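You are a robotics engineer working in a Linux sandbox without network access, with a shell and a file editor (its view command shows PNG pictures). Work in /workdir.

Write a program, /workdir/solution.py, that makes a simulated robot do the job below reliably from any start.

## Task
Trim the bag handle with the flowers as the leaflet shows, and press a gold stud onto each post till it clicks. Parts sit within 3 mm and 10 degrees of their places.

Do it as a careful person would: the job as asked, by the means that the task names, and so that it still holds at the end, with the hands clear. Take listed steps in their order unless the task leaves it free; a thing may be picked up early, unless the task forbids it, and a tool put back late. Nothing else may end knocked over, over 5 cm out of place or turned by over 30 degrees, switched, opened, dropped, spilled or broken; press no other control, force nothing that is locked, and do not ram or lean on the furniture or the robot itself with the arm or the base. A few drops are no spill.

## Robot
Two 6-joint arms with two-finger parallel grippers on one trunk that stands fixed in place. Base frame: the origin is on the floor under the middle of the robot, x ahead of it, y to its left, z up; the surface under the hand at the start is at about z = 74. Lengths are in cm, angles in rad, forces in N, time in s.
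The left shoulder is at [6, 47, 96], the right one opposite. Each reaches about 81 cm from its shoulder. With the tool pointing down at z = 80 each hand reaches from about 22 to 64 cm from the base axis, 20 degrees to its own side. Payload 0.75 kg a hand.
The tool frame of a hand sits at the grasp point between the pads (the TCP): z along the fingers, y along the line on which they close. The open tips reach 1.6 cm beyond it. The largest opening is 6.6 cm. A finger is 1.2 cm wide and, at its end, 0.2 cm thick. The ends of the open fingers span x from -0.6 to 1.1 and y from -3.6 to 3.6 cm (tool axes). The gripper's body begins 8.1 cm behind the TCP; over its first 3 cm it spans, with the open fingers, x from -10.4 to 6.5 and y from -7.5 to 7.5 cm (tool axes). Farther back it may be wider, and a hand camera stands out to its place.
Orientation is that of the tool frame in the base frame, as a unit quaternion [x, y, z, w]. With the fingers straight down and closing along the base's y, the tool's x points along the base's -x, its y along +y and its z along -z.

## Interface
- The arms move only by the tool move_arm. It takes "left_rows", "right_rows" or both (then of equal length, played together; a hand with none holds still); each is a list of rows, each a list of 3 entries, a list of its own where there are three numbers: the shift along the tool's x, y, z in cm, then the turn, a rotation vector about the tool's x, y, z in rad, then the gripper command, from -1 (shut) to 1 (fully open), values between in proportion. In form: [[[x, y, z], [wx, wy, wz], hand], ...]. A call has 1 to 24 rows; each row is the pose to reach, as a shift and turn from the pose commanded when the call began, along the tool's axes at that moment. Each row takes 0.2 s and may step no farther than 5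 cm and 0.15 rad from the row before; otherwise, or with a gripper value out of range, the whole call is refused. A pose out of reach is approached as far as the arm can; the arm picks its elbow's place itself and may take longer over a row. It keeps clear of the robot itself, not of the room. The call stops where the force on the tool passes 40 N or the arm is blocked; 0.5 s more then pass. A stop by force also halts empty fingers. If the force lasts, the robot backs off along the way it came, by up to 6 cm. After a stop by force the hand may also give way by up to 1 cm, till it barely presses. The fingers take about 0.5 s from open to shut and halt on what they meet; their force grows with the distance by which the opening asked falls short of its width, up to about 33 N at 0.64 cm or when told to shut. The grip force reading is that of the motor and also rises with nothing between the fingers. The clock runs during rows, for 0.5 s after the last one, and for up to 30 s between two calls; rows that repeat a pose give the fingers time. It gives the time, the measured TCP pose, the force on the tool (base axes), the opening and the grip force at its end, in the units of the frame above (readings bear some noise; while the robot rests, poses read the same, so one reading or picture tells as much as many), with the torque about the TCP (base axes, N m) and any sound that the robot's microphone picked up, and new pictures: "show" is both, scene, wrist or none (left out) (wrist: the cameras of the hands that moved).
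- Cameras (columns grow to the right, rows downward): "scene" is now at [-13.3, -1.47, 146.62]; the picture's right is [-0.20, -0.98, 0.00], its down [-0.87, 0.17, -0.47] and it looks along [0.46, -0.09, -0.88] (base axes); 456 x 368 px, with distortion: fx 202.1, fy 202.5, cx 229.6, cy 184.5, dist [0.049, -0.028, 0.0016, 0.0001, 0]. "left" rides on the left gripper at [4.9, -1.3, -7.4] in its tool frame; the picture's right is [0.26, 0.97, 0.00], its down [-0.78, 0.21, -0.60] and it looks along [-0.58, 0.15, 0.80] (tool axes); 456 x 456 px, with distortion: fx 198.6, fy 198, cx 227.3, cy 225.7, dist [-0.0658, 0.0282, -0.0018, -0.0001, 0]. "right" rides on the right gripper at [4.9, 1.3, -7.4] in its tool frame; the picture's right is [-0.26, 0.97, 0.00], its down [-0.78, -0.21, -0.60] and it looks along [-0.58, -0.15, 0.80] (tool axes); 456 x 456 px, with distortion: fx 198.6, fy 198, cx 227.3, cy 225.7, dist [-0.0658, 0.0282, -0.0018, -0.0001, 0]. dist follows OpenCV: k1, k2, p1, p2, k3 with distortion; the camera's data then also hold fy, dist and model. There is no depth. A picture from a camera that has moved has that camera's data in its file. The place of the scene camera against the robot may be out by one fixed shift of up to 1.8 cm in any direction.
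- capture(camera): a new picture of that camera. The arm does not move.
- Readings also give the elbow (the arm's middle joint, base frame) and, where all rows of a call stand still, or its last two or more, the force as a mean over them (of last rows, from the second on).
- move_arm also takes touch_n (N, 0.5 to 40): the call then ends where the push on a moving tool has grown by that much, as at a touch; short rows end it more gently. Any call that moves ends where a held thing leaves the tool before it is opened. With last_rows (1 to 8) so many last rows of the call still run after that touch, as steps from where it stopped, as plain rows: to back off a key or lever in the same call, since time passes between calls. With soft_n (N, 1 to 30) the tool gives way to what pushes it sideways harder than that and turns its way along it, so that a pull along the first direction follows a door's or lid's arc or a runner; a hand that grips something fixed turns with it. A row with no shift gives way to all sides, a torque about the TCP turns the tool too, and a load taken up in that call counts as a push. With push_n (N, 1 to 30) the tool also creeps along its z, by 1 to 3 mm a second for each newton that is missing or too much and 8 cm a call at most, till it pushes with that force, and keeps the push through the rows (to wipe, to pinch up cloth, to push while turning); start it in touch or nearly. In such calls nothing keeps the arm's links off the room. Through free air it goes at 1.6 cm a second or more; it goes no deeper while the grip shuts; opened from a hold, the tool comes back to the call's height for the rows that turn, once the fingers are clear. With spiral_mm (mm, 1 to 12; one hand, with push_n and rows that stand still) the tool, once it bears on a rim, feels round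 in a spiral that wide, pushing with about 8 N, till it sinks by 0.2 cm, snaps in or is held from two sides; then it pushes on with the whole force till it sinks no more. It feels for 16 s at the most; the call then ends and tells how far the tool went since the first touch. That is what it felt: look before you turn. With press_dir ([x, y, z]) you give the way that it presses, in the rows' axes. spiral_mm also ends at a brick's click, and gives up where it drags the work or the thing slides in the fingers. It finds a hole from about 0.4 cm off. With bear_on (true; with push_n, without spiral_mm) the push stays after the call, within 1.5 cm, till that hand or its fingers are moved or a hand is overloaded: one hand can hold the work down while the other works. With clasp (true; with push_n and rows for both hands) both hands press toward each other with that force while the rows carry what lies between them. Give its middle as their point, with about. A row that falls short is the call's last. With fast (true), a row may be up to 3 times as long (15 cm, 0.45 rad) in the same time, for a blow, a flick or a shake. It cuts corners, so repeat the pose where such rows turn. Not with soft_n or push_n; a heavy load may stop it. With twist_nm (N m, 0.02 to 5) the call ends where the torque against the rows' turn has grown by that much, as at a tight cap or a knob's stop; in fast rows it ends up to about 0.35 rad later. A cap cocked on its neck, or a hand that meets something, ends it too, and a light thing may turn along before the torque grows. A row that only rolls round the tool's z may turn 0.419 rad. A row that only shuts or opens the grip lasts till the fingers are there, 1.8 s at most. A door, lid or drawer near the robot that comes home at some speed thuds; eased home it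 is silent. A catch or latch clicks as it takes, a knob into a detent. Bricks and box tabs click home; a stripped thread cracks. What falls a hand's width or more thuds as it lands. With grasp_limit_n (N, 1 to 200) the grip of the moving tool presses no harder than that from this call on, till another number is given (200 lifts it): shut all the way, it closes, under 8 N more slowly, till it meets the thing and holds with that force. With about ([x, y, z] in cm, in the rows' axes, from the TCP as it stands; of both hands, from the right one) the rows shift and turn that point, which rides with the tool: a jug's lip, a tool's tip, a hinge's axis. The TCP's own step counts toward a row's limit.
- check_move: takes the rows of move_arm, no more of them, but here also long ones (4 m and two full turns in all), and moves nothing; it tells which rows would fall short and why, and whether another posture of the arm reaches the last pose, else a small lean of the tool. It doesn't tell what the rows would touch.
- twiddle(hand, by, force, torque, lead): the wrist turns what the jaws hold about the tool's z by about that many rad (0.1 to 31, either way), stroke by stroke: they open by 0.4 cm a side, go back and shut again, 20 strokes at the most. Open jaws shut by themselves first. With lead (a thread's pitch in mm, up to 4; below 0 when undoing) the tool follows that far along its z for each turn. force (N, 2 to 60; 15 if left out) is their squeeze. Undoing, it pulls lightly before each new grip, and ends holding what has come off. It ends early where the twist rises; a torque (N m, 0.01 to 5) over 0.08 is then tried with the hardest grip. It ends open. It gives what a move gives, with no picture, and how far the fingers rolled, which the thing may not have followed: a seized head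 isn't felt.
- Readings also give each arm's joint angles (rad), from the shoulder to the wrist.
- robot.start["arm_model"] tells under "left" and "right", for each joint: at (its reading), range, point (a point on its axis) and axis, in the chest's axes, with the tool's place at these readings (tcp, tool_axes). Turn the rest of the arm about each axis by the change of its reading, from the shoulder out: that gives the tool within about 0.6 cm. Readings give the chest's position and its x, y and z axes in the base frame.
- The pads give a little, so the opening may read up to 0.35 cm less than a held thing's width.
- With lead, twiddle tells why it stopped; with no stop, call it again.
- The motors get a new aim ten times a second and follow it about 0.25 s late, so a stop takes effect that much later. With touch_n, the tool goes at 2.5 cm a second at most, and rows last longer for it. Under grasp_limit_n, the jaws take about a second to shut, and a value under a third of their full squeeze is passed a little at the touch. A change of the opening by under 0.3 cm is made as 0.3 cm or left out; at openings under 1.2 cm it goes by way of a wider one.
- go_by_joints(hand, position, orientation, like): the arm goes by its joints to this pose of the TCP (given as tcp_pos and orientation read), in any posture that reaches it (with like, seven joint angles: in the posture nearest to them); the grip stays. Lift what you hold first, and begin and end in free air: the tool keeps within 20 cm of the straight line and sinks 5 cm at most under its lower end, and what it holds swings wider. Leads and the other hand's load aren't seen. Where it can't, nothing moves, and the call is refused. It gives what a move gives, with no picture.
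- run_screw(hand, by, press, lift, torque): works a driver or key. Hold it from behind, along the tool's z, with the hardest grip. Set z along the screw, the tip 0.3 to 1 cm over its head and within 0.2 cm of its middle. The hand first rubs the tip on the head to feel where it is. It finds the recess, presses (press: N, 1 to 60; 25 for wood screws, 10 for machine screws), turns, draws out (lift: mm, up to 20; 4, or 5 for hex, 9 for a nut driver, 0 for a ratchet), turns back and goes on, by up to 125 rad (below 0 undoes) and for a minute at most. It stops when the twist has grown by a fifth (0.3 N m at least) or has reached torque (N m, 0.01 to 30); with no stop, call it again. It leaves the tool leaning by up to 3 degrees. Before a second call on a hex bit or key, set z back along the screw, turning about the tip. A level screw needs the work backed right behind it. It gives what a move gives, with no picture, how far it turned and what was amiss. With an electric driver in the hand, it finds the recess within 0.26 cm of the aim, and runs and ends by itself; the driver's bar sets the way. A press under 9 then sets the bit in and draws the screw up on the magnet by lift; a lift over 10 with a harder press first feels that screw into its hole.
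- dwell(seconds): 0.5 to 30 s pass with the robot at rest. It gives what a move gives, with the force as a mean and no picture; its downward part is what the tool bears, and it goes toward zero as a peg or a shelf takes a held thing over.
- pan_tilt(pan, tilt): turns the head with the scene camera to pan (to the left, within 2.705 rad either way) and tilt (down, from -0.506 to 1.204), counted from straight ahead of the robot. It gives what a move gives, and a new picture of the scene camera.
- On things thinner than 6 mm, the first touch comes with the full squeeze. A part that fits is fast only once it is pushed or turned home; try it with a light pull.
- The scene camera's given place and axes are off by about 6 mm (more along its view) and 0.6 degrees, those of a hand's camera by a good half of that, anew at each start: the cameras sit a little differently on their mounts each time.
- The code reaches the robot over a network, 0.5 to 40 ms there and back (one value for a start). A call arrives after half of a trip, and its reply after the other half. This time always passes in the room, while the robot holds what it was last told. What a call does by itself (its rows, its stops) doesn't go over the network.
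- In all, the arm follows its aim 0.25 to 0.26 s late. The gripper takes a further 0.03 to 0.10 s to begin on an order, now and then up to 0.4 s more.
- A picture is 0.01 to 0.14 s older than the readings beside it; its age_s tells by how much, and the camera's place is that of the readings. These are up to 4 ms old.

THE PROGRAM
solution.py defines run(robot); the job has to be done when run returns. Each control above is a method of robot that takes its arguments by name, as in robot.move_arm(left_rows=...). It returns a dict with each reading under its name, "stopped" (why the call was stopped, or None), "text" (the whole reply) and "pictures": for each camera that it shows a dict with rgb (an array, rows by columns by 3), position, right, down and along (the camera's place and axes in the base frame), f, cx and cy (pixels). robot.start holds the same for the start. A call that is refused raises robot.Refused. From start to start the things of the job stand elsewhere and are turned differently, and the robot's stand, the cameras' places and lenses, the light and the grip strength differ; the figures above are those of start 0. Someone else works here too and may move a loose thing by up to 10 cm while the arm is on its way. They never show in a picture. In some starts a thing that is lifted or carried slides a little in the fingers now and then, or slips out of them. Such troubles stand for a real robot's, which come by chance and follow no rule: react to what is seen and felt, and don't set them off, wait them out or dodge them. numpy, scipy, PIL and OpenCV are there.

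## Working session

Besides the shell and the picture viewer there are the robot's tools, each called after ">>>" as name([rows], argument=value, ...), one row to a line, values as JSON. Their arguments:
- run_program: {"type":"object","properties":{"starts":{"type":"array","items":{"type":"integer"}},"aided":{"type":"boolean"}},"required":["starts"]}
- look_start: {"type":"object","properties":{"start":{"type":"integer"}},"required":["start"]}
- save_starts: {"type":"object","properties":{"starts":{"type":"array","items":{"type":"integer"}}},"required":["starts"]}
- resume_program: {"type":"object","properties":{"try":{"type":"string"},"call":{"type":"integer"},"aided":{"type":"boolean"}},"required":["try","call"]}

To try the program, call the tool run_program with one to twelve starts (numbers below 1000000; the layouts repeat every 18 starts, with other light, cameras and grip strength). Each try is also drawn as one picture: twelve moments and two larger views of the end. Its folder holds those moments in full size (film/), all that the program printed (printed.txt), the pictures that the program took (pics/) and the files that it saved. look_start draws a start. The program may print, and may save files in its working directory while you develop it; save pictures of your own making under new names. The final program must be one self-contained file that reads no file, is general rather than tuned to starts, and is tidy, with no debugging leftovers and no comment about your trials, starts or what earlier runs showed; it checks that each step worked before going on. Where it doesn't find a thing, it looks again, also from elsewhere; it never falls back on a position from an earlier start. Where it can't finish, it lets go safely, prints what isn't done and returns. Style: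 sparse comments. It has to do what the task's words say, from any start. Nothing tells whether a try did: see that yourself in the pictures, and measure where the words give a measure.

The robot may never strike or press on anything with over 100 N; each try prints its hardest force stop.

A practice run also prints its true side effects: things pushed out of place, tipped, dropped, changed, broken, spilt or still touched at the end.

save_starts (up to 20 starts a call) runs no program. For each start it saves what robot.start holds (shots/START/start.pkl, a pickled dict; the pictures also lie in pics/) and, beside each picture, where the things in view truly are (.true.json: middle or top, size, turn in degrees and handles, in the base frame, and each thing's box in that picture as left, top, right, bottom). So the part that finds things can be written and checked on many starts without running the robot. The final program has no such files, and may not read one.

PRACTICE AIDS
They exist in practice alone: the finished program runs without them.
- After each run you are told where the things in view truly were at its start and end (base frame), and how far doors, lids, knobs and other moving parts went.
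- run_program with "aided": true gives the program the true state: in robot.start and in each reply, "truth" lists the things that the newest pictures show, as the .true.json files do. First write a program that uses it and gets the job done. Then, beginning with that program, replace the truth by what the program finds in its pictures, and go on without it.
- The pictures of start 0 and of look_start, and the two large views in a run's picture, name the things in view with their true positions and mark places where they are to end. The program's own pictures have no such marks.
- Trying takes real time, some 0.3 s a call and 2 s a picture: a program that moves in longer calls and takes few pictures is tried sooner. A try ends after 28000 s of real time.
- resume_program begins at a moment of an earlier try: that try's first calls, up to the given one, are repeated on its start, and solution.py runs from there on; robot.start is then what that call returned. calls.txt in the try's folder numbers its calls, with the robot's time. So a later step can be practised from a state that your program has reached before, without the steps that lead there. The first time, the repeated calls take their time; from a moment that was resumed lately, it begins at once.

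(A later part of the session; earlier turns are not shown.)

View /workdir/v/a.png

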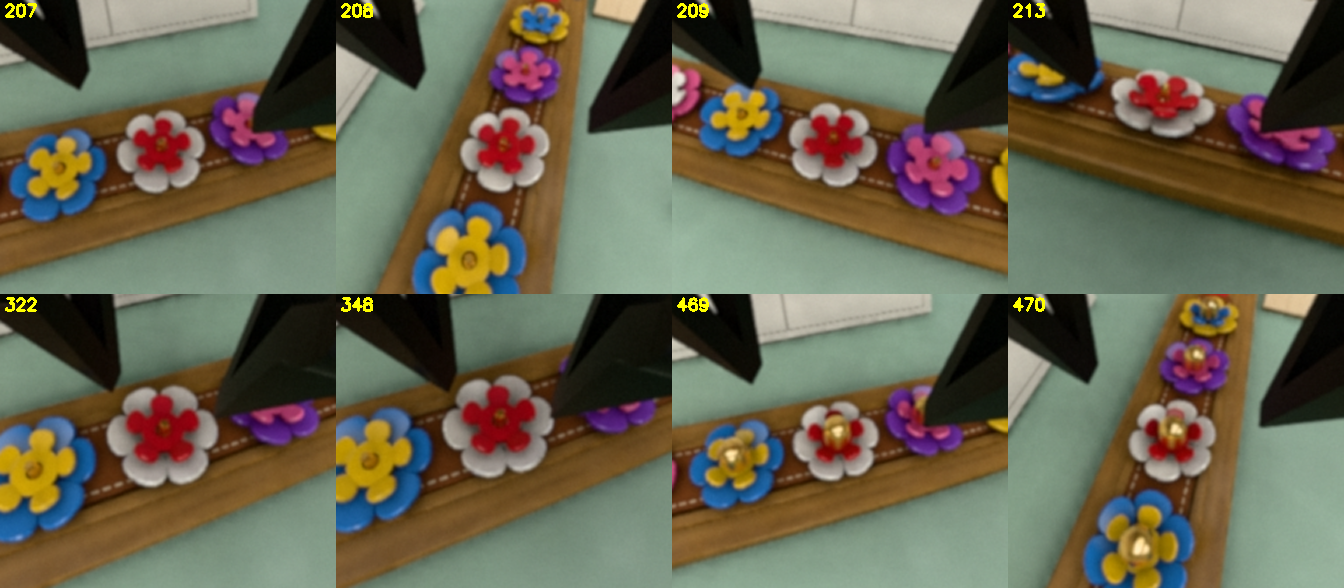

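```bash
cd /workdir && ls && wc -l src/*.py && cat src/g_job.py
```

```text
__pycache__
base.py
block.pkl
cal1.py
cal2.py
cal3.py
cal4.py
cam.py
col.py
colset.pkl
dev
ed.py
fing.pkl
fing.py
fing2.py
fing3.py
kin.py
lay.pkl
lib.py
mk.sh
mont.py
onA.pkl
onset.pkl
pics
pics.py
plot.py
press.pkl
raw.py
replay.py
rp.py
runs
scene.pkl
shots
solution.py
src
src_old
src_v2
src_v3
src_v4
src_v5
src_v6
src_v7
src_v8
start0
studerr.pkl
studset.pkl
sub.py
t1.py
t2.py
t_bias.py
t_block.py
t_colrep.py
t_colset.py
t_crop.py
t_det.py
t_det2.py
t_dome.py
t_fall.py
t_far.py
t_fing.py
t_fing2.py
t_fp.py
t_fr.py
t_fr2.py
t_hand.py
t_held.py
t_hue.py
t_inhand.py
t_lay.py
t_lay2.py
t_lead.py
t_miss.py
t_move.py
t_on.py
t_on2.py
t_onset.py
t_open.py
t_ov.py
t_plan.py
t_press.py
t_press2.py
t_rect.py
t_sat.py
t_scene.py
t_scene2.py
t_slip.py
t_spots.py
t_st1.py
t_st2.py
t_stat.py
t_studerr.py
t_studset.py
t_sum.py
t_surv.py
t_survf.py
t_swing.py
t_swing2.py
t_swing3.py
t_thr.py
t_trunk.py
t_yaw.py
tr.sh
up.py
v
   72 src/a_geom.py
  135 src/b_view.py
  216 src/c_model.py
  180 src/d_arm.py
  189 src/e_find.py
  143 src/f_plan.py
  629 src/g_job.py
 1564 total


# ---------------------------------------------------------------- the job

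# The leaflet's colours, from the ring to the red tab.
COLOURS = {'large': ('pink', 'blue', 'white', 'purple', 'yellow'), 'small': ('white', 'yellow', 'red', 'pink', 'blue')}
RELEASE = {'large': 0.3, 'small': 0.8, 'stud': 0.85}
# How far beyond its true place the outline of a held part puts it, in a level line of sight.
OVERSHOOT = {'large': 0.11, 'small': 0.12, 'stud': -0.22}
DITHER = [(0, 0, 0), (0, 0, 0), (0, 0.15, 0), (0, -0.15, 0), (0.15, 0, 0), (-0.15, 0, 0)]
WIGGLE = [(r * np.cos(40 * r), r * np.sin(40 * r), 1.05) for r in np.linspace(0.08, 0.35, 16)] + [(0, 0, 0.9)]
CARRY = 78.2
TRIES = 30
FORCES = (34, 38, 43, 49, 55)
STUD_TOP = 2.25
WORKPLACE_RIGHT = 45
# Nearer to the robot than this, a hand that rolls over may meet the trunk.
ROLLING_ROOM = 41
SWEEP = np.array([(x, y, 0) for x in (-26, -15, -4, 7) for y in range(-39, 40, 13)])
ACROSS = [(0, y, 0) for y in (0, -1.4, 1.4)]
WIDE = [(x, y, 0) for x in (0, -2, 2) for y in (0, -2, 2)]
FAR, NEAR = (40, 30, 20, 12, 8, 8, 5, 3, 2, 2, 2), (8, 6, 4, 3, 2, 2)


class Thing:
    def __init__(self, form, pose):
        self.form, self.pose = form, pose

    def is_near(self, other, distance):
        return other.pose is not None and norm((other.pose - self.pose)[:2, 3]) < distance


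class Part(Thing):
    def __init__(self, kind, colour, pose=None):
        super().__init__(FORMS[kind][0], pose)
        self.kind, self.colour = kind, colour
        self.seated = self.lost = self.may_be_over = False
        self.failed, self.votes, self.turn = [], 0, 0.0

    def settle(self, fit):
        """Takes the one of a fit's like poses that is nearest to what it had."""
        poses = fit.place @ fit.form.turns
        self.form, self.pose = fit.form, poses[np.argmax(poses[:, :3, 0] @ self.pose[:3, 0])]

    def __str__(self):
        return 'a gold stud' if self.kind == 'stud' else 'the %s %s flower' % (self.kind, self.colour)


class Job:
    def __init__(self, robot):
        self.robot = robot
        self.arms = [Arm(robot, 'left'), Arm(robot, 'right')]
        self.flowers = [Part(kind, colour) for kind in COLOURS for colour in COLOURS[kind]]
        self.studs, self.spots, self.fixtures = [], [], []
        self.stacks = [[] for _ in range(5)]
        self.posts, self.room = {}, None
        self.shift = np.zeros(3)
        self.grip, self.shaken = None, False

    # ---- looking

    def use(self, arm):
        for other in self.arms:
            if other is not arm:
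                other.park()

    def overview(self, pan=0.0):
        self.use(None)
        picture = self.robot.pan_tilt(pan=pan, tilt=0.93)['pictures']['scene']
        view = View(picture, table_colour(picture['rgb'].astype(float)))
        view.pose[:3, 3] += self.shift
        return view

    def look(self, point, arms, distance, tilts=(0.1, 0.3, 0.5, 0.7), unlike=None):
        """A hand camera's picture of a point, from the easiest pose and from another side than an earlier one."""
        poses = np.vstack([frame(point) @ turns_of(12) @ leaning(tilt) @ frame((0, 0, -distance)) for tilt in tilts])
        alike = 0 if unlike is None else poses[:, :3, 1] @ unlike.arm.pose[:3, 1]
        strains = [worst(self.room.strain(arm, poses), 0.95 * ramp(alike, 0.2, 0.9)) for arm in arms]
        arm, strain = min(zip(arms, strains), key=lambda pair: pair[1].min())
        if strain.min() > 1.1:
            return None
        self.use(arm)
        arm.rise()
        arm.move(poses[strain.argmin()], opening=None if self.grip else OPEN, show='wrist')
        return arm.view()

    def survey(self):
        for arm in self.arms:
            arm.park()
            arm.resync()
        for pan in (0.0, 0.25, -0.25):
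            view = self.overview(pan)
            handle = find_handle(view)
            if handle is not None:
                break
        else:
            raise Trouble('the handle was not found')
        self.room = Room(handle, find_back(view, handle))
        for arm in self.arms[::-1]:
            self.study_handle(arm)
        self.shift = np.mean([(posts[2] - handle)[:3, 3] for posts in self.posts.values()], axis=0) * (1, 1, 0)
        view.pose[:3, 3] += self.shift
        handle = frame(self.shift) @ handle
        self.room = Room(handle, find_back(view, handle))
        self.spots = find_spots(view)
        self.studs = [Part('stud', 'gold', frame(point)) for point in self.candidates(view, Part('stud', 'gold'))[:5]]
        for group in (self.flowers[:5], self.flowers[5:]):
            found = [points[0] for points in (self.candidates(view, part) for part in group) if points]
            for part in group if found else ():
                part.pose = frame(np.median(found, axis=0))
                part.pose = frame((self.candidates(view, part, 14) + [part.pose[:3, 3]])[0])
        self.fixtures = [Thing(POST_FORM, handle @ post_pose(k)) for k in range(5)]

    def study_handle(self, arm):
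        self.posts[arm] = posts = [self.room.handle @ post_pose(k) for k in range(5)]
        for index in sorted(range(5), key=lambda k: norm((posts[k] - arm.base)[:3, 3]))[:3]:
            view = self.look(posts[index][:3, 3], [arm], 14)
            if view is not None and self.sight_handle(view, index, WIDE):
                self.posts[arm] = [posts[index] @ inv(post_pose(index)) @ post_pose(k) for k in range(5)]
                return
        raise Trouble('the %s hand does not see the handle' % arm.side)

    def sight_handle(self, view, index, offsets=()):
        """Corrects where the arm has a post; with offsets, from several rough guesses."""
        guess = self.posts[view.arm][index]
        fits = [fit_handle(view, guess @ frame(offset), index, self.stacks, [1, 1, 1, 0.04, 0.04, 0.04], FAR) for offset in offsets]
        fits = fits or [fit_handle(view, guess, index, self.stacks, [0.2, 0.2, 0.2, 0.01, 0.01, 0.01], NEAR)]
        fit = max(fits, key=lambda fit: fit.hits)
        if fit.hits < (70 if offsets is WIDE else 40 if offsets else 25):
            return False
        self.posts[view.arm][index] = fit.place
        return True

    def sight_post(self, view, index, first):
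        if not self.sight_handle(view, index, ACROSS if first else ()):
            self.study_handle(view.arm)
            raise Snag('the handle is lost from sight')
        return self.posts[view.arm][index]

    def watch(self, index, unlike=None):
        """A picture of a post, by a hand that is there already or else from the easiest pose."""
        for arm in self.arms:
            post = self.posts[arm][index]
            if norm((arm.pose - post)[:3, 3]) < 4:
                arm.move(raised(arm.pose, 3), shift=1, free=False, show='wrist')
                view = arm.view()
                break
        else:
            view = self.look(post[:3, 3], self.arms, 8, (0.1, 0.3, 0.5, 0.7, 0.85), unlike)
        if view is None:
            raise Snag('post %d cannot be looked at' % (index + 1))
        self.sight_post(view, index, True)
        return view

    def is_on_post(self, view, part, index):
        """Whether the picture shows a part on the post; notes how it is turned."""
        form = FORMS[part.kind][0]
        seat = raised(self.posts[view.arm][index], SEAT[part.kind])
        if form is STUD:
            fit = fit_part(view, form, 'gold', raised(seat, 0.1), [0.1, 0.1, 0.1, 1e-4, 1e-4, 1e-4], NEAR[2:])
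            seen = fit.share > 0.15 and shows_stud(view, self.posts[view.arm][index])
        else:
            fit = fit_part(view, form, part.colour, with_petal(view, form, part.colour, seat), [0.15, 0.15, 0.4, 0.05, 0.05, 0.15], NEAR)
            seen = fit.share > 0.35
        miss = untwist(inv(seat) @ fit.place)
        if not seen or norm(miss[:2]) > 0.3 or abs(miss[2]) > 0.3:
            return False
        part.form, part.pose, part.turn = form, fit.place, wrap(miss[5], 2 * np.pi / form.count)
        return True

    def others(self, part):
        return [other for other in self.flowers + self.studs + self.fixtures if other.pose is not None and not part.is_near(other, 0.9)]

    def candidates(self, view, part, within=np.inf):
        """Places at which the picture may show the part, the likeliest first."""
        if part.kind == 'stud':
            found = find_studs(view, self.room.handle, TABLE if part.pose is None else part.pose[2, 3], part.pose is not None)
        else:
            found = find_flowers(view, part.form.radius, part.colour, PEG if part.pose is None else part.pose[2, 3])
        known = [(other.pose[:3, 3], other.form.radius + 0.5) for other in self.flowers + self.studs
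                 if other is not part and other.colour == part.colour and other.pose is not None and (other.seated or other.kind == 'large')]
        if part.kind == 'stud':
            known += [(other.pose[:3, 3], other.form.radius) for other in self.flowers if other.seated and other.colour == 'yellow']
        if part.colour == 'red':
            known.append((apply(self.room.handle, (17, 0, 0)), 3))
        ranked = []
        for score, point in found:
            away = 0 if part.pose is None else norm((point - part.pose[:3, 3])[:2])
            behind = point[0] > min(np.interp(point[1], GRID[0, :, 1], self.room.back), 74)
            beside = point[1] < self.room.handle[1, 3] - WORKPLACE_RIGHT
            if away < within and not behind and not beside and all(norm((point - place)[:2]) > radius for place, radius in known):
                ranked.append((away / 20 - score, len(ranked), point))
        return [point for _, _, point in sorted(ranked)]

    def sight(self, view, part, within):
        """Finds a part in a hand camera's picture, notes its pose and gives the match; for a lost one, pictures vote on how it lies."""
        for point in self.candidates(view, part, within)[:5] + ([] if part.lost else [part.pose[:3, 3]]):
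            if part.lost:
                fits = fits_fallen(view, part.kind, part.colour, point)
            else:
                fits = [fit_loose(view, part.form, part.colour, frame(point, part.pose[:3, :3]), 0.05)]
            bias = {STUD: 0.03, STUD_OVER: 0 if part.may_be_over else -0.4}
            scores = np.array([fit.match + 0.3 * fit.place[2, 2] + bias.get(fit.form, 0) for fit in fits])
            if is_sound(fits[scores.argmax()]):
                if part.lost:
                    part.votes = scores = part.votes + scores
                part.settle(fits[scores.argmax()])
                return fits[scores.argmax()].match
        return 0

    def places(self, part):
        """Where to look for a part: where it last was, where the head sees the like, and all over the table."""
        last = self.room.handle[:3, 3] if part.pose is None else part.pose[:3, 3]
        if part.pose is not None:
            yield last
        view = self.overview()
        self.spots = find_spots(view)
        yield from self.candidates(view, part)[:5]
        yield from sorted(self.room.handle[:3, 3] + SWEEP, key=lambda point: norm(point - last))

    def search(self, part):
        """Finds a lost part, and sees from near and aslant how it lies."""
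        part.lost = True
        for point in self.places(part):
            part.pose, part.votes = frame((point[0], point[1], TABLE + 0.5)), 0
            view = self.look(part.pose[:3, 3], self.arms, 14)
            match = 0 if view is None else self.sight(view, part, 20)
            if match:
                view, seen, part.votes = None, [], 0
                for _ in range(2 if part.kind == 'stud' else 1):
                    view = self.look(part.pose[:3, 3], self.arms, 5, (0.45, 0.6, 0.75), view)
                    seen += [] if view is None else [self.sight(view, part, 2.5)]
                if any(seen) or not seen or part.kind != 'stud' and match > 0.65:
                    part.lost = False
                    return
        raise Trouble('%s was not found' % part)

    # ---- choosing

    def holds(self, part):
        on_top = part.form is SMALL and any(part.is_near(other, 2.5) for other in self.flowers[:5])
        return ON_TOP if on_top else HOLDS[part.form]

    def clear_spots(self, others):
        return [spot for spot in self.spots if all(norm((other.pose - spot)[:2, 3]) > other.form.radius + 4 for other in others)]

    def onward(self, part, start, index, arms, others=(), failed=()):
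        """The easiest grip that takes a part straight to its post or, if it lies wrong, turns it over."""
        grips = []
        for arm in arms:
            if part.form in FLIPS:
                spots = sorted(self.clear_spots(self.others(part)),
                               key=lambda spot: norm((spot - start)[:2, 3]) + 25 * (norm(spot[:2, 3]) < ROLLING_ROOM))
                grips += [Grip(self.room, arm, FLIPS[part.form], start, spot @ turns_of(24), others, failed) for spot in spots[:4]]
            else:
                seat = raised(self.posts[arm][index], SEAT[part.kind])
                holds = self.holds(part) if start is part.pose else HOLDS[part.form]
                grips.append(Grip(self.room, arm, holds, start, seat @ part.form.turns, others, failed))
                grips[-1].seat = inv(seat) @ grips[-1].goal
        if not grips:
            raise Trouble('there is no room to turn %s over' % part)
        return easiest(grips)

    def choose(self, part, index, arms):
        """A grip that gets the part on or, where that is too awkward, to a clear spot on the way."""
        others = self.others(part)
        best = self.onward(part, part.pose, index, arms, others, part.failed)
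        least = best.strain - 0.12
        for spot in self.clear_spots(others)[:6] if best.strain > 0.8 else ():
            for goals in spot @ (turns_of(8)[:, None] if part.form is STUD_LYING else turns_of(24)[None]):
                for arm in arms:
                    first = Grip(self.room, arm, self.holds(part), part.pose, goals, others, part.failed)
< truncated lines 386-424 >
..., 14) or not part.is_near(before, 3):
            part.lost = True
            raise Snag('%s has moved' % part)
        for other in self.flowers + self.studs:
            if other is not part and part.is_near(other, 8) and not (other.seated or other.lost or other.kind == part.kind == 'stud'):
                self.sight(view, other, 4)
        return self.choose(part, index, [arm])

    def take(self, part, index):
        def aim(view, first):
            turn = [1e-4, 1e-4, 0.1 if part.form is STUD_LYING else 1e-4] if part.kind == 'stud' else [0.04, 0.04, 0.1]
            fit = fit_part(view, part.form, part.colour, part.pose, [0.7 if first else 0.3] * 3 + turn, (16, 12) * first + NEAR)
            if fit.share > (0.6 if first else 0.3):
                part.pose = fit.place
            elif not (self.sight(view, part, 3) if first else fit.share > 0.15):
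                raise Snag('%s is lost from sight' % part)
            part.pose = raised(part.pose, max(TABLE - 0.5 - apply(part.pose, part.form.shape)[..., 2].min(), 0))
            return part.pose @ grip.tool

        grip = self.approach(part, index)
        arm = grip.arm
        part.failed.append(part.pose @ grip.tool)
        arm.grip = 2 * grip.holds.opening / OPEN - 1
        try:
            self.home_in(arm, part.pose @ grip.tool, aim, [4.5, 1.8, 0.5, 0], 0.15)
        except Snag:
            part.lost = True
            raise
        grip.tool = grip.taken = inv(part.pose) @ arm.pose
        grip.part, grip.origin = part, arm.pose
        if part.pose[2, 3] > TABLE + 0.9 and part.kind != 'stud':
            self.fixtures.append(Thing(PEG_FORM, raised(part.pose, -0.8)))
        self.grip = grip
        arm.fingers(0, grasp_limit_n=200 if part.kind == 'stud' else 20)
        self.check_hold()
        arm.move(raised(arm.pose, max(CARRY - part.pose[2, 3], 2)), shift=0.7, free=False, show='wrist')
        self.sight_held(arm.view(), True)
        part.failed.clear()

    def is_held(self):
        return abs(self.grip.arm.opening - self.grip.holds.width) < self.grip.holds.play

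    def check_hold(self):
        if not self.is_held():
            raise Snag('%s is not in the fingers' % self.grip.part)

    def sight_held(self, view, first):
        """Notes how the part sits in the fingers; a flower that has swung between them is marked to be laid down."""
        grip, part = self.grip, self.grip.part
        self.check_hold()
        slide = 0.3 if first else 0.15
        sigma = [slide, 0.1, slide] + ([0.01, 0.03, 1e-4] if part.kind == 'stud' else [0.05, 0.05, 0.08])
        fit = fit_part(view, part.form, part.colour, grip.arm.pose @ inv(grip.tool), sigma, (12,) * first + NEAR)
        tool, swung = inv(fit.place) @ grip.arm.pose, False
        if part.kind != 'stud':
            swung = norm(tool[2, :3] - grip.taken[2, :3]) > 0.14 if fit.share > 0.45 else is_swung(fit, part.colour, grip.tool)
        if swung:
            grip.seat, part.lost = None, True
        elif fit.share > (0.3 if part.kind == 'stud' else 0.45):
            grip.tool = tool
        part.pose = grip.arm.pose @ inv(grip.tool)

    def let_go(self, gap):
        grip, self.grip = self.grip, None
        grip.part.pose = grip.arm.pose @ inv(grip.tool)
        grip.arm.fingers(min(max(grip.arm.opening, grip.holds.width) + gap, OPEN))

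    def lay_down(self):
        """Sets the held part down on a clear spot of the table, turned over if the grip is meant for that."""
        grip, arm, part = self.grip, self.grip.arm, self.grip.part
        others = self.others(part)
        turns = level((0, 0, 0), yaw_of(grip.goal))[None] if part.form is STUD_LYING and not grip.roll else turns_of(24)
        for spot in sorted(self.clear_spots(others), key=lambda spot: norm((spot - grip.goal)[:3, 3])):
            hovers, ends = raised(spot @ turns @ grip.taken, CARRY - TABLE), spot @ turns @ grip.setting()
            strain = worst(self.room.strain(arm, hovers, 0.03), self.room.strain(arm, ends, 0.03),
                           self.room.crowding(ends, arm.opening + 1.5, others))
            if strain.min() < 1.3:
                break
        else:
            self.put_back()
            self.spots = find_spots(self.overview())
            return
        grip.spot = spot
        arm.move(hovers[strain.argmin()], show='wrist')
        view = arm.view()
        self.sight_held(view, True)
        if not is_clear(view, spot[:3, 3], part):
            raise Snag('the spot for %s is not clear' % part)
        end = spot @ turns[strain.argmin()] @ grip.setting()
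        if grip.roll:
            arm.move(raised(end, 3))
        arm.move(raised(end, 1.0))
        arm.move(raised(end, -0.2), shift=0.4, free=False)
        self.check_hold()
        self.let_go(1.5)
        part.lost = part.may_be_over = part.lost or bool(grip.roll)
        arm.rise()

    def put_back(self):
        """Lets go of the held part where it was taken."""
        grip = self.grip
        grip.arm.move(raised(grip.origin, 4))
        grip.arm.move(raised(grip.origin, 0.1), shift=0.7, free=False)
        self.let_go(1.5)
        grip.part.lost = True
        grip.arm.rise()

    def thread(self, index):
        """Lowers the held part over its post and lets go."""
        grip, arm, part = self.grip, self.grip.arm, self.grip.part

        def goal():
            return post @ frame(dither) @ grip.seat @ grip.tool

        def check_reach():
            if not all(arm.reaches(raised(goal(), height)) for height in (RELEASE[part.kind], 3.6)):
                grip.seat = None
                raise Snag('post %d is out of reach with this grip' % (index + 1))

        def sight(view, first=False):
            nonlocal post
            self.sight_held(view, first)
            if grip.seat is None:
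                raise Snag('%s has swung in the fingers' % part)
            ray = (part.pose - view.pose)[:3, 3]
            post = frame(OVERSHOOT[part.kind] * ray / norm(ray) * (1, 1, 0)) @ self.sight_post(view, index, first)

        def aim(view, _):
            sight(view)
            check_reach()
            return goal()

        def where():
            return (inv(post) @ part.pose)[:3, 3]

        def is_on(*path):
            arm.move(*path, shift=0.3, free=False, show='wrist')
            sight(arm.view())
            return where()[2] < POST_HEIGHT - 0.2 and norm(where()[:2]) < 0.35

        post, dither, grip.tries = self.posts[arm][index], DITHER[0], grip.tries + 1
        check_reach()
        arm.move(raised(goal(), 3.6), show='wrist')
        sight(arm.view(), True)
        for dither in DITHER:
            check_reach()
            self.home_in(arm, goal(), aim, [2.5, 1.9], 0.08)
            if norm((where() - dither)[:2]) > 0.25 or where()[2] > POST_HEIGHT + 0.75:
                continue
            if is_on(raised(goal(), 0.9)) or where()[2] < POST_HEIGHT + 0.4 and is_on(*[frame(way) @ goal() for way in WIGGLE]):
                if is_on(raised(arm.pose, RELEASE[part.kind] - where()[2])):
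                    self.let_go(1.1 if part.kind == 'stud' else 0.7)
                    return
        grip.seat, part.lost = None, True
        raise Snag('%s missed its post' % part)

    def press(self, arm, index, force):
        """Pushes a stud home with the fingertips."""
        tips = (turns_of(24)[:, None] @ holding([tilt for tilt in TILTS if tilt >= 0], STUD_TOP, STUD_TOP + 0.05)).reshape(-1, 4, 4)
        poses = self.posts[arm][index] @ tips
        turn = Rotation.from_matrix((inv(arm.pose) @ poses)[:, :3, :3]).magnitude()
        tip = tips[np.argmin(self.room.strain(arm, poses, 0.05) + 0.3 * turn)]
        arm.fingers(0.6)
        self.home_in(arm, self.posts[arm][index] @ tip, lambda view, first: self.sight_post(view, index, first) @ tip, [1.2, 0.4], 0.08)
        arm.press(self.posts[arm][index] @ tip, force)

    def straighten(self, part, index):
        """Grips a flower on its post and turns it to where it belongs."""
        seat = level(SEAT[part.kind] * UP, part.turn)
        others = [other for other in self.others(part) if other.form in (LARGE, SMALL)]
        grip = easiest(Grip(self.room, arm, self.holds(part), self.posts[arm][index] @ seat, self.posts[arm][index] @ part.form.turns,
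                            others, part.failed) for arm in self.arms)
        arm, tool = grip.arm, seat @ grip.tool
        part.failed.append(self.posts[arm][index] @ tool)
        self.use(arm)
        arm.rise()
        arm.grip = 2 * grip.holds.opening / OPEN - 1
        self.home_in(arm, self.posts[arm][index] @ tool, lambda view, first: self.sight_post(view, index, first) @ tool, [5, 2, 0.7, 0], 0.08)
        post = self.posts[arm][index]
        try:
            arm.fingers(0, grasp_limit_n=8)
            arm.move(post @ level(0.05 * UP, -part.turn) @ inv(post) @ arm.pose, shift=0.1, free=False)
        finally:
            arm.fingers(min(max(arm.opening, grip.holds.width) + 0.7, OPEN))
        part.failed.clear()

    def recover(self):
        """Gets clear after a snag; keeps a part that is still held, and gives up the spot that it was meant for."""
        try:
            if self.grip is not None and self.is_held():
                self.spots = [spot for spot in self.spots if spot is not self.grip.spot]
            elif self.grip is not None:
                self.grip.part.lost = True
                self.let_go(1.0)
            for arm in self.arms:
                arm.rise()
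        except Snag:
            pass

    def is_there(self, part, index):
        """Looks for a part on its post, if need be from a second side; gives the arm that saw it."""
        view = None
        for _ in range(2):
            view = self.watch(index, view)
            part.lost = not self.is_on_post(view, part, index)
            if not part.lost:
                return view.arm
            view.arm.rise()
        return None

    def mount(self, part, index):
        """Gets a part onto its post from wherever it is, and sees or hears that it sits."""
        forces, brought = iter(FORCES + FORCES[-1:] * TRIES), False
        for arm in self.arms:
            arm.clicked = False
        for _ in range(TRIES):
            try:
                if self.grip is None:
                    arm = (brought or self.fixtures[index].is_near(part, 2.5)) and self.is_there(part, index)
                    check, brought, self.shaken = self.shaken or brought and not arm, False, False
                    if check:
                        self.true_up(np.inf)
                    if arm:
                        if part.kind == 'stud' and not any(hand.clicked for hand in self.arms):
                            if not check:
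                                self.press(arm, index, next(forces))
                            if not arm.clicked:
                                continue
                        part.seated = True
                        self.stacks[index].append(part)
                        return
                    self.take(part, index)
                if self.grip.seat is None or self.grip.tries > 2:
                    self.lay_down()
                else:
                    brought = True
                    self.thread(index)
            except Snag:
                self.shaken |= any(abs((inv(self.room.handle) @ arm.pose)[1, 3]) < 9 for arm in self.arms)
                self.recover()
        raise Trouble('%s would not go onto post %d' % (part, index + 1))

    def is_put_right(self, index, limit):
        """Looks at the flowers on a post; puts back one that is off it, and straightens one turned by more than the limit."""
        stack, view, misses = self.stacks[index], None, 0
        for _ in range(10):
            try:
                view = self.watch(index, view if misses else None)
                gone = [part for part in stack[:2] if not self.is_on_post(view, part, index)]
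                askew = [part for part in stack[:2] if abs(part.turn) > np.radians(limit)]
                misses = misses + 1 if gone else 0
                if misses > 2 and gone == stack[-len(gone):]:
                    for part in gone:
                        stack.remove(part)
                        part.seated, part.lost, part.turn = False, True, 0.0
                    for part in gone:
                        self.mount(part, index)
                elif gone:
                    raise Snag('a flower is not seen on its post')
                elif askew:
                    self.straighten(askew[0], index)
                else:
                    return True
            except Snag:
                self.recover()
        return False

    def true_up(self, limit):
        """Gives the posts whose flowers could not be put right."""
        return [index for index in range(5)[::-1] if self.stacks[index] and not self.is_put_right(index, limit)]

    def next_stud(self):
        """A loose stud and an open post that suit each other."""
        studs = [part for part in self.studs if not part.seated]
        posts = [index for index, stack in enumerate(self.stacks) if len(stack) < 3]
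        if not studs:
            self.studs.append(Part('stud', 'gold'))
            return self.studs[-1], posts[0]
        strains = np.array([[self.onward(part, part.pose, index, self.arms, self.others(part)).strain
                             for index in posts] for part in studs])
        rows, columns = linear_sum_assignment(np.minimum(strains, 1.3) ** 2)
        row, column = min(zip(rows, columns), key=lambda pair: posts[pair[1]])
        return studs[row], posts[column]

    def work(self):
        self.survey()
        for layer in (self.flowers[:5], self.flowers[5:]):
            for index, part in enumerate(layer):
                self.mount(part, index)
            self.true_up(4.5)
        for _ in self.stacks:
            self.mount(*self.next_stud())
        wrong = self.true_up(6.5)
        for index in wrong:
            print('Not done: the flowers on post %d do not sit right.' % (index + 1))
        if not wrong:
            print('Done: ten flowers sit in their places and five studs have clicked.')

    def finish(self):
        """Puts down what is still held and takes the hands clear."""
        for release in [self.lay_down] * 4 + [self.put_back] * 2 + [lambda: self.let_go(1.5)] * 2:
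            try:
                if self.grip is not None:
                    release()
                self.use(None)
                return
            except Snag:
                self.recover()


def run(robot):
    job = Job(robot)
    try:
        job.work()
    except (Trouble, Snag, ValueError) as trouble:
        left = [str(part) for part in job.flowers if not part.seated] + ['%d studs' % (5 - sum(part.seated for part in job.studs))]
        print('Stopped: %s. Not done: %s.' % (trouble, ', '.join(left)))
    finally:
        job.finish()
```

```bash
cd /workdir && cat src/a_geom.py src/b_view.py src/c_model.py
```

```text
"""Trims the flower bag handle: five large flowers, five small flowers, five studs."""
import cv2
import numpy as np
from scipy.optimize import linear_sum_assignment
from scipy.spatial.transform import Rotation

UP = np.array([0.0, 0.0, 1.0])


# ---------------------------------------------------------------- geometry

def rot(vector):
    return Rotation.from_rotvec(vector).as_matrix()


def rotvec(matrix):
    return Rotation.from_matrix(matrix).as_rotvec()


def frame(position=(0, 0, 0), axes=None):
    pose = np.eye(4)
    pose[:3, 3] = position
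    if axes is not None:
        pose[:3, :3] = Rotation.from_matrix(axes).as_matrix()
    return pose


def level(position, yaw):
    return frame(position, rot(yaw * UP))


def turns_of(count):
    return np.array([level((0, 0, 0), 2 * np.pi * k / count) for k in range(count)])


def raised(pose, height):
    return frame(height * UP) @ pose


def inv(pose):
    back = np.eye(4)
    back[:3, :3] = pose[:3, :3].T
    back[:3, 3] = -pose[:3, :3].T @ pose[:3, 3]
    return back


def apply(pose, points):
    return np.asarray(points, float) @ pose[:3, :3].T + pose[:3, 3]


def twist(six):
    return frame(six[:3], rot(six[3:]))


def untwist(pose):
    return np.r_[pose[:3, 3], rotvec(pose[:3, :3])]


def yaw_of(pose):
    return np.arctan2(pose[1, 0] - pose[0, 1], pose[0, 0] + pose[1, 1])


def wrap(angle, period=2 * np.pi):
    return (angle + period / 2) % period - period / 2


def norm(vector):
    return np.linalg.norm(vector, axis=-1)


def ramp(x, zero, one):
    return np.clip((x - zero) / (one - zero), 0, 1)


# ---------------------------------------------------------------- pictures

def table_colour(rgb):
    log = np.log(rgb + 4.0)
    red, blue = log[..., 0] - log[..., 1], log[..., 2] - log[..., 1]
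    green = (red < -0.08) & (red > -0.5) & (blue < 0.04) & (blue > -0.35) & (rgb[..., 1] > 70)
    green &= rgb[..., 1] >= np.percentile(rgb[green, 1], 40)
    return np.median(rgb[green], axis=0)


class View:
    """A picture with its lens, its pose as read and colours balanced on the table top."""

    def __init__(self, picture, table):
        self.rgb = picture['rgb'].astype(np.float32)
        self.size = np.array(self.rgb.shape[1::-1])
        self.pose = frame(picture['position'], np.array([picture[k] for k in ('right', 'down', 'along')]).T)
        self.focal = np.array([picture['f'], picture.get('fy', picture['f'])], float)
        self.middle = np.array([picture['cx'], picture['cy']], float)
        self.dist = np.array(picture.get('dist', np.zeros(5)), float)
        self.white = np.log(table + 4.0) + (0.18, 0.0, 0.07)

    def project(self, points):
        xy = np.clip(points[..., :2] / np.maximum(points[..., 2:], 0.2), -2.5, 2.5)
        x, y = xy[..., 0], xy[..., 1]
        k1, k2, p1, p2, k3 = self.dist
        r2 = x * x + y * y
        gain = 1 + np.minimum(r2, 3) * (k1 + np.minimum(r2, 3) * (k2 + np.minimum(r2, 3) * k3))
        bent = np.stack([x * gain + 2 * p1 * x * y + p2 * (r2 + 2 * x * x),
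                         y * gain + 2 * p2 * x * y + p1 * (r2 + 2 * y * y)], -1)
        return bent * self.focal + self.middle

    def inside(self, pixels, margin=2):
        return np.all((pixels >= margin) & (pixels <= self.size - 1 - margin), axis=-1)

    def sample(self, pixels):
        grid = pixels.reshape(-1, pixels.shape[-2], 2).astype(np.float32)
        if not grid.size:
            return np.zeros(pixels.shape[:-1] + (3,), np.float32)
        return cv2.remap(self.rgb, grid, None, cv2.INTER_LINEAR).reshape(pixels.shape[:-1] + (3,))

    def tones(self, rgb):
        log = np.log(rgb + 4.0) - self.white
        return log[..., 0] - log[..., 1], log[..., 2] - log[..., 1], log[..., 1], log.max(-1)

    def like(self, colour, rgb):
        """How much each colour sample looks like the named material, from 0 to 1."""
        red, blue, green, light = self.tones(rgb)
        lit = ramp(light, -1.5, -1.1)
        if colour == 'black':
            return ramp(light, -0.8, -1.2)
        if colour in ('pink', 'red'):
            rosy = (np.exp(blue) - 0.75) / np.exp(red) - 0.25
            if colour == 'pink':
                return lit * ramp(red, 0.15, 0.3) * ramp(rosy, -0.04, 0.03) * ramp(red - blue, 0.0, 0.1)
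            return lit * ramp(red, 0.45, 0.8) * ramp(rosy, 0.0, -0.07) * ramp(blue + 0.3 * red, -0.1, 0.1)
        if colour == 'purple':
            return lit * ramp(red, 0.03, 0.15) * ramp(blue, 0.2, 0.35) * ramp(blue - red, 0.0, 0.1)
        if colour == 'blue':
            return lit * ramp(red, 0.0, -0.12) * ramp(blue, 0.1, 0.22)
        if colour == 'yellow':
            strong = np.maximum(ramp(green, -0.9, -0.6), ramp(red + 0.2 * blue, -0.05, -0.2))
            return lit * ramp(blue, -0.35, -0.6) * ramp(red + 0.33 * blue, 0.08, -0.03) * strong
        if colour == 'white':
            return ramp(light, -1.1, -0.7) * ramp(abs(red), 0.13, 0.06) * ramp(abs(blue), 0.14, 0.07)
        if colour == 'table':
            return lit * ramp(red, -0.04, -0.12) * ramp(abs(blue + 0.08), 0.25, 0.15)
        if colour == 'wood':
            return lit * ramp(red, 0.0, 0.15) * ramp(blue, -0.2, -0.4)
        if colour == 'leather':
            return lit * ramp(red + 0.33 * blue, 0.18, 0.26) * ramp(blue + 0.2 * red, 0.0, -0.15)
        if colour == 'brass':
            return lit * ramp(red + 0.33 * blue, 0.28, 0.18) * ramp(blue, -0.3, -0.5)
        if colour == 'gold':
            return ramp(light, -1.8, -1.4) * ramp(red - 0.7 * blue, -0.05, 0.1) * ramp(red, 0.9, 0.7)
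        raise ValueError(colour)

    def edges(self, pixels, normals, reach, inner, outer=None):
        """Looks along each normal for the step out of a material; gives its offset and a weight."""
        step, wing = 0.5, 5
        count = int(reach / step) + wing + 3
        offsets = step * np.arange(-count, count + 1)
        places = pixels[:, None] + offsets[:, None] * normals[:, None]
        rgb = self.sample(places)
        share = self.like(inner, rgb) - (self.like(outer, rgb) if outer else 0)
        if inner == 'gold':
            tones = np.stack(self.tones(rgb)[:3], -1) * (1, 1, 0.3)
            share *= ramp(norm(tones - tones[:, -4:].mean(1, keepdims=True)), 0.1, 0.25)
        total = np.cumsum(share, axis=1)
        at = np.arange(wing + 3, len(offsets) - wing - 3)
        drop = (total[:, at - 1] - total[:, at - wing - 1] - total[:, at + wing] + total[:, at]) / wing
        drop /= 2 if outer else 1
        rows = np.arange(len(pixels))
        best = np.argmax(drop * (1 - 0.3 * (offsets[at] / reach) ** 2), axis=1)
        weight = ramp(drop[rows, best], 0.3, 0.7)
        best = at[best]
        near = best[:, None] + np.arange(-3, 4)
        slope = norm(rgb[rows[:, None], near + 1] - rgb[rows[:, None], near - 1])
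        best = near[rows, np.argmax(slope * np.array([0.7, 0.85, 1, 1, 1, 0.85, 0.7]), axis=1)]
        strip = rgb[rows[:, None], best[:, None] + np.arange(-4, 5)]
        before, after = strip[:, :2].mean(1), strip[:, -2:].mean(1)
        contrast = norm(before - after)
        mix = np.einsum('nkc,nc->nk', strip - after[:, None], before - after) / (contrast[:, None] ** 2 + 1e-6)
        found = offsets[best] + step * (np.clip(mix[:, 1:-1], -0.2, 1.2).sum(1) - 3.5)
        weight *= ramp(contrast, 6, 25) * self.inside(pixels + found[:, None] * normals, 4)
        if inner != 'black':
            weight *= 1 - ramp(self.tones(after)[3], -1.1, -1.5)
        return found, weight


def outline(view, pose, parts, directions=24):
    """Points and outward picture normals on the silhouette of a body made of convex parts."""
    angles = 2 * np.pi * np.arange(directions) / directions
    normals = np.stack([np.cos(angles), np.sin(angles)], 1)
    reach = view.project(apply(pose, parts)) @ normals.T
    points = np.take_along_axis(parts, reach.argmax(1)[..., None], 1).reshape(-1, 3)
    normals = np.tile(normals, (len(parts), 1))
    probe = (view.project(apply(pose, points)) + 1.5 * normals) @ normals[:directions].T
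    free = ~np.all(probe[:, None] < reach.max(1)[None], axis=2).any(1)
    return points[free], normals[free]


def even_outline(view, pose, parts, count=48):
    """The same for one convex part, spaced evenly along its straight sides too."""
    pixels = view.project(apply(pose, parts[0]))
    order = cv2.convexHull(pixels.astype(np.float32), returnPoints=False)[:, 0]
    order = np.r_[order, order[0]]
    steps = np.diff(pixels[order], axis=0)
    run = np.r_[0, np.cumsum(norm(steps) + 1e-9)]
    at = np.interp(np.linspace(0, run[-1], count, endpoint=False), run, np.arange(len(run)))
    points = np.stack([np.interp(at, np.arange(len(run)), axis) for axis in parts[0, order].T], 1)
    steps = steps[at.astype(int)]
    return points, steps[:, ::-1] * (1, -1) / (norm(steps)[:, None] + 1e-9)


# ---------------------------------------------------------------- shapes

def ring(radius, height, count=24):
    turn = np.linspace(0, 2 * np.pi, count, endpoint=False)
    return np.stack([radius * np.cos(turn), radius * np.sin(turn), 0 * turn + height], 1)


def flower_shape(petals, middle, length, width, egg, slope, height, thick):
    x, y, _ = ring(1, 0, 32).T
    rim = np.stack([length * x, width * y * (1 + egg * x), 0 * x], 1)
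    petal = np.vstack([rim + thick / 2 * UP, rim - thick / 2 * UP]) @ rot([0, -slope, 0]).T + (middle, 0, height)
    parts = [petal @ rot(2 * np.pi * k / petals * UP).T for k in range(petals)]
    return np.array(parts + [np.vstack([ring(0.95, 0, 32), ring(0.95, 0.25, 32)])])


class Form:
    """A kind of part in one way of lying. The origin is under its middle; x runs along a petal or toward a lying stud's dome."""

    def __init__(self, shape, count, turn=(0, 0, 0)):
        self.shape = shape @ rot(turn).T
        self.shape -= (0.6 * (count == 1), 0, self.shape[..., 2].min())
        self.count, self.turns = count, turns_of(count)
        self.radius, self.height = norm(self.shape[..., :2]).max(), self.shape[..., 2].max()


LARGE = Form(flower_shape(6, 1.667, 0.85, 0.927, 0.18, 0.298, 0.40, 0.153), 6)
SMALL = Form(flower_shape(5, 1.26, 0.512, 0.565, 0.15, 0.438, 0.32, 0.125), 5)
STUD = Form(np.vstack([ring(0.73, 0)] + [ring(0.73 * np.cos(a), 1.03 + 0.37 * np.sin(a)) for a in np.linspace(0, 1.5, 7)])[None], 24)
LARGE_OVER, SMALL_OVER, STUD_OVER = (Form(form.shape, form.count, (np.pi, 0, 0)) for form in (LARGE, SMALL, STUD))
STUD_LYING = Form(STUD.shape, 1, (0, np.pi / 2, 0))
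PEG_FORM, POST_FORM = (Form(np.vstack([ring(radius, 0), ring(radius, 1.4)])[None], 24) for radius in (0.7, 0.2))
FORMS = {'large': (LARGE, LARGE_OVER), 'small': (SMALL, SMALL_OVER), 'stud': (STUD, STUD_LYING, STUD_OVER)}

# The handle's origin is the foot of the middle post; its x runs from the ring to the red tab.
POST_PITCH, POST_HEIGHT, STRAP_SIDE = 5.6, 1.4, 1.8
STITCH_ROW, STITCH_PITCH, STITCH_HALF = 1.4, 0.5, 28
JIG_END, JIG_SIDE, JIG_TOP, JIG_FOOT = 20.45, 3.77, -0.51, -1.32

# The full opening, and the outlines of the open fingertips in the tool frame with y toward the camera's side.
OPEN = 6.6
FINGERS = np.array([[(1.80, 4.70, -2.11), (0.96, 3.3, 1.6), (-0.06, 3.3, 1.6), (-0.55, 3.39, -0.58)],
                    [(1.71, -4.17, -1.51), (0.96, -3.3, 1.6), (-0.06, -3.3, 1.6), (-0.55, -3.34, -0.52)]])


def post_pose(index):
    return frame(((index - 2) * POST_PITCH, 0, 0))


# ---------------------------------------------------------------- fitting shapes to a picture

NUDGE = 1e-4
NUDGES = [twist(NUDGE * e) for e in np.eye(6)]


class Piece:
    """Something that is seen as part of a fit, with some play about its expected pose."""

    def __init__(self, measure, guess=None, play=(1e-4,) * 6):
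        self.measure = measure
        self.pose = self.guess = np.eye(4) if guess is None else guess
        self.play = np.array(play, float)
        self.hits = self.share = self.match = 0


class Fit:
    """The pose of a group of pieces, from distances along picture normals."""

    def __init__(self, view, guess, sigma, pieces, reaches):
        self.view, self.pieces = view, pieces
        self.pose = self.guess = inv(view.pose) @ guess
        self.prior = 1 / np.concatenate([sigma] + [p.play for p in pieces]) ** 2
        for reach in reaches:
            self.refine(reach)
        self.place = view.pose @ self.pose
        self.hits = sum(piece.hits for piece in pieces)

    def pixels(self, pose, points):
        return self.view.project(apply(pose, points))

    def refine(self, reach):
        data, slopes = [], []
        for k, piece in enumerate(self.pieces):
            whole = self.pose @ piece.pose
            points, normals, found, weight = piece.measure(self.view, whole, reach)
            start = self.pixels(whole, points)
            moved = [self.pose @ n @ piece.pose for n in NUDGES] + [whole @ n for n in NUDGES]
            block = np.stack([np.sum((self.pixels(m, points) - start) * normals, 1) / NUDGE for m in moved], 1)
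            slope = np.zeros((len(points), len(self.prior)))
            slope[:, :6], slope[:, 6 * k + 6:6 * k + 12] = block[:, :6], block[:, 6:]
            slopes.append(slope)
            data.append((points, normals, np.sum(start * normals, 1) + found, weight * self.view.inside(start)))
        slopes, weights = np.vstack(slopes), np.concatenate([d[3] for d in data])
        spread = max(reach / 2.5, 0.6)
        for _ in range(4):
            misses = [target - np.sum(self.pixels(self.pose @ p.pose, points) * normals, 1)
                      for p, (points, normals, target, _) in zip(self.pieces, data)]
            miss = np.concatenate(misses)
            trust = weights / (1 + (miss / spread) ** 2) ** 2 / max(spread, 1.0) ** 2
            away = np.concatenate([untwist(inv(b.guess) @ b.pose) for b in [self] + self.pieces])
            info = slopes.T @ (slopes * trust[:, None]) + np.diag(self.prior)
            step = np.linalg.solve(info, slopes.T @ (trust * miss) - self.prior * away).reshape(-1, 6)
            for body, six in zip([self] + self.pieces, step):
                body.pose = body.pose @ twist(six)
        for piece, left, d in zip(self.pieces, misses, data):
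            piece.hits = int(np.sum((d[3] > 0.15) & (abs(left) < 1.0)))
            piece.share = piece.hits / max(len(left), 1)
            piece.match = np.sum(ramp(d[3], 0, 0.3) * np.exp(-(left / 0.8) ** 2)) / max(len(left), 1)


def silhouette(parts, colour):
    def measure(view, pose, reach):
        points, normals = (outline if len(parts) > 1 else even_outline)(view, pose, parts)
        return (points, normals) + view.edges(view.project(apply(pose, points)), normals, reach, colour)
    return measure


def crosswise(view, pose, points, along):
    """Unit picture normals of lines that run through the points."""
    tangent = view.project(apply(pose, points + 0.01 * along)) - view.project(apply(pose, points))
    return np.stack([tangent[:, 1], -tangent[:, 0]], 1) / (norm(tangent)[:, None] + 1e-9)


def jig_edges(view, pose, reach):
    eye = inv(pose)[:3, 3]
    corners = np.array([(-1, -1, 0), (1, -1, 0), (1, 1, 0), (-1, 1, 0)]) * (JIG_END, JIG_SIDE, 0)
    points, normals = [], []
    for a, b in zip(corners, np.roll(corners, -1, 0)):
        along = (b - a) / norm(b - a)
        out = np.cross(along, UP)
        line = a + np.arange(0.5, norm(b - a), 0.7)[:, None] * along
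        line += UP * (JIG_FOOT if (eye - a) @ out > 0 else JIG_TOP)
        normal = crosswise(view, pose, line, along)
        inward = view.project(apply(pose, line * (0.99, 0.95, 1) + 0.1 * UP * (line[0, 2] < JIG_TOP))) - view.project(apply(pose, line))
        points.append(line)
        normals.append(normal * -np.sign(np.sum(inward * normal, 1))[:, None])
    points, normals = np.vstack(points), np.vstack(normals)
    found, weight = view.edges(view.project(apply(pose, points)), normals, reach, 'wood', 'table')
    return points, normals, found, 0.3 * weight * (apply(pose, points)[:, 2] > 1)


def stitches(view, pose, reach):
    """The two rows of white stitches: their offset across the strap and, close to the fit, along it."""
    x_axis, y_axis = np.eye(3)[:2]
    centres = np.array([(k * STITCH_PITCH, side * STITCH_ROW, 0)
                        for side in (-1, 1) for k in range(-STITCH_HALF, STITCH_HALF + 1)])
    centres = centres[(apply(pose, centres)[:, 2] > 1) & view.inside(view.project(apply(pose, centres)), 8)]
    start = view.project(apply(pose, centres))
    across, along = crosswise(view, pose, centres, x_axis), crosswise(view, pose, centres, y_axis)
    inward = view.project(apply(pose, centres * (1, 0.9, 1))) - start
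    scale = np.sum(inward * across, 1) / (0.1 * STITCH_ROW)
    across, scale = across * np.sign(scale)[:, None], abs(scale) + 1e-6
    inward = inward / (0.1 * STITCH_ROW * scale[:, None])
    period = (view.project(apply(pose, centres + 0.01 * x_axis)) - start) * (STITCH_PITCH / 0.01)

    wing = np.clip(np.round(0.2 * scale / 0.5), 4, 10).astype(int)
    count = int(2 * min(reach, 8))
    offsets = 0.5 * np.arange(-count - 14, count + 15)
    phase = np.arange(-8, 8) / 8 + 1 / 16
    taper = np.cos(np.pi * phase / 2) ** 2
    rgb = view.sample((start[:, None, None] + offsets[:, None, None] * inward[:, None, None]
                       + phase[:, None] * period[:, None, None]).reshape(len(centres), len(offsets) * 16, 2))
    rgb = rgb.reshape(len(centres), len(offsets), 16, 3)
    pale = rgb[..., 2] + 0.5 * rgb[..., 1]
    profile = pale @ taper / taper.sum()
    leather = view.like('leather', rgb) @ taper / taper.sum()
    rows, at = np.arange(len(centres))[:, None], np.arange(14, len(offsets) - 14)
    inner, outer = at + wing[:, None], at - wing[:, None]
    ridge = (profile[:, at] - np.maximum(profile[rows, inner], profile[rows, outer])) / (profile[rows, inner] + 20)
    ridge *= ramp(leather[rows, inner + 2], 0.6, 0.9)
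    best = at[np.argmax(ridge, axis=1)][:, None]
    weight = ramp(ridge.max(1, initial=0), 0.1, 0.4)
    near = best + np.arange(-3, 4)
    mass = np.maximum(profile[rows, near] - np.maximum(profile[rows, near[:, :1]], profile[rows, near[:, -1:]]), 0) + 1e-6
    shift = np.sum(mass * offsets[near], 1) / mass.sum(1)

    line = pale[rows, near[:, 2:5]].mean(1)
    wave = (line - (line @ taper / taper.sum())[:, None]) @ (taper * np.exp(2j * np.pi * phase)) / taper.sum()
    slide = np.angle(wave) / (2 * np.pi) * np.sum(period * along, 1)
    crisp = ramp(abs(wave) / (line.mean(1) + 20), 0.04, 0.12) * ramp(norm(period), 3, 5) * (reach < 3)
    return (np.vstack([centres, centres]), np.vstack([across, along]), np.r_[shift, slide],
            2 * np.r_[weight, weight * crisp])


def finger_edges(view, pose, reach):
    points, normals = [], []
    for corners in FINGERS * (1, np.sign(inv(pose)[1, 3]), 1):
        middle = view.project(apply(pose, corners.mean(0)))
        for a, b in zip(corners, corners[1:]):
            along = (b - a) / norm(b - a)
            line = a + np.arange(0.2, norm(b - a) - 0.15, 0.15)[:, None] * along
            normal = crosswise(view, pose, line, along)
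            points.append(line)
            normals.append(normal * np.sign((view.project(apply(pose, line)) - middle) @ normal[0])[:, None])
    points, normals = np.vstack(points), np.vstack(normals)
    return (points, normals) + view.edges(view.project(apply(pose, points)), normals, reach, 'black')


def bare_post(view, pose, reach):
    """Where along the strap a post stands, from its yellow against the leather."""
    x_axis = np.eye(3)[0]
    points = np.array([0.45, 0.6, 0.75, 0.9, 1.05])[:, None] * UP
    start = view.project(apply(pose, points))
    sideways = view.project(apply(pose, points + 0.01 * x_axis)) - start
    normals = crosswise(view, pose, points, UP)
    scale = np.sum(sideways * normals, 1) / 0.01
    offsets = 0.05 * np.arange(-46, 47)
    rgb = view.sample(view.project(apply(pose, points[:, None] + offsets[:, None] * x_axis)))
    shine = cv2.blur(view.like('brass', rgb).astype(np.float32), (7, 1))
    leather = cv2.blur(view.like('leather', rgb).astype(np.float32), (7, 1))
    score = shine[:, 12:-12] * np.minimum(leather[:, :-24], leather[:, 24:])
    score *= abs(offsets[12:-12] * scale[:, None]) < reach + 4
    near = abs(np.arange(score.shape[1]) - score.argmax(1)[:, None]) <= 6
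    shift = (score * near) @ offsets[12:-12] / (np.sum(score * near, 1) + 1e-6)
    return points, normals, shift * scale, ramp(score.max(1), 0.15, 0.5) * (1 if reach > 2 else 0.2)
```

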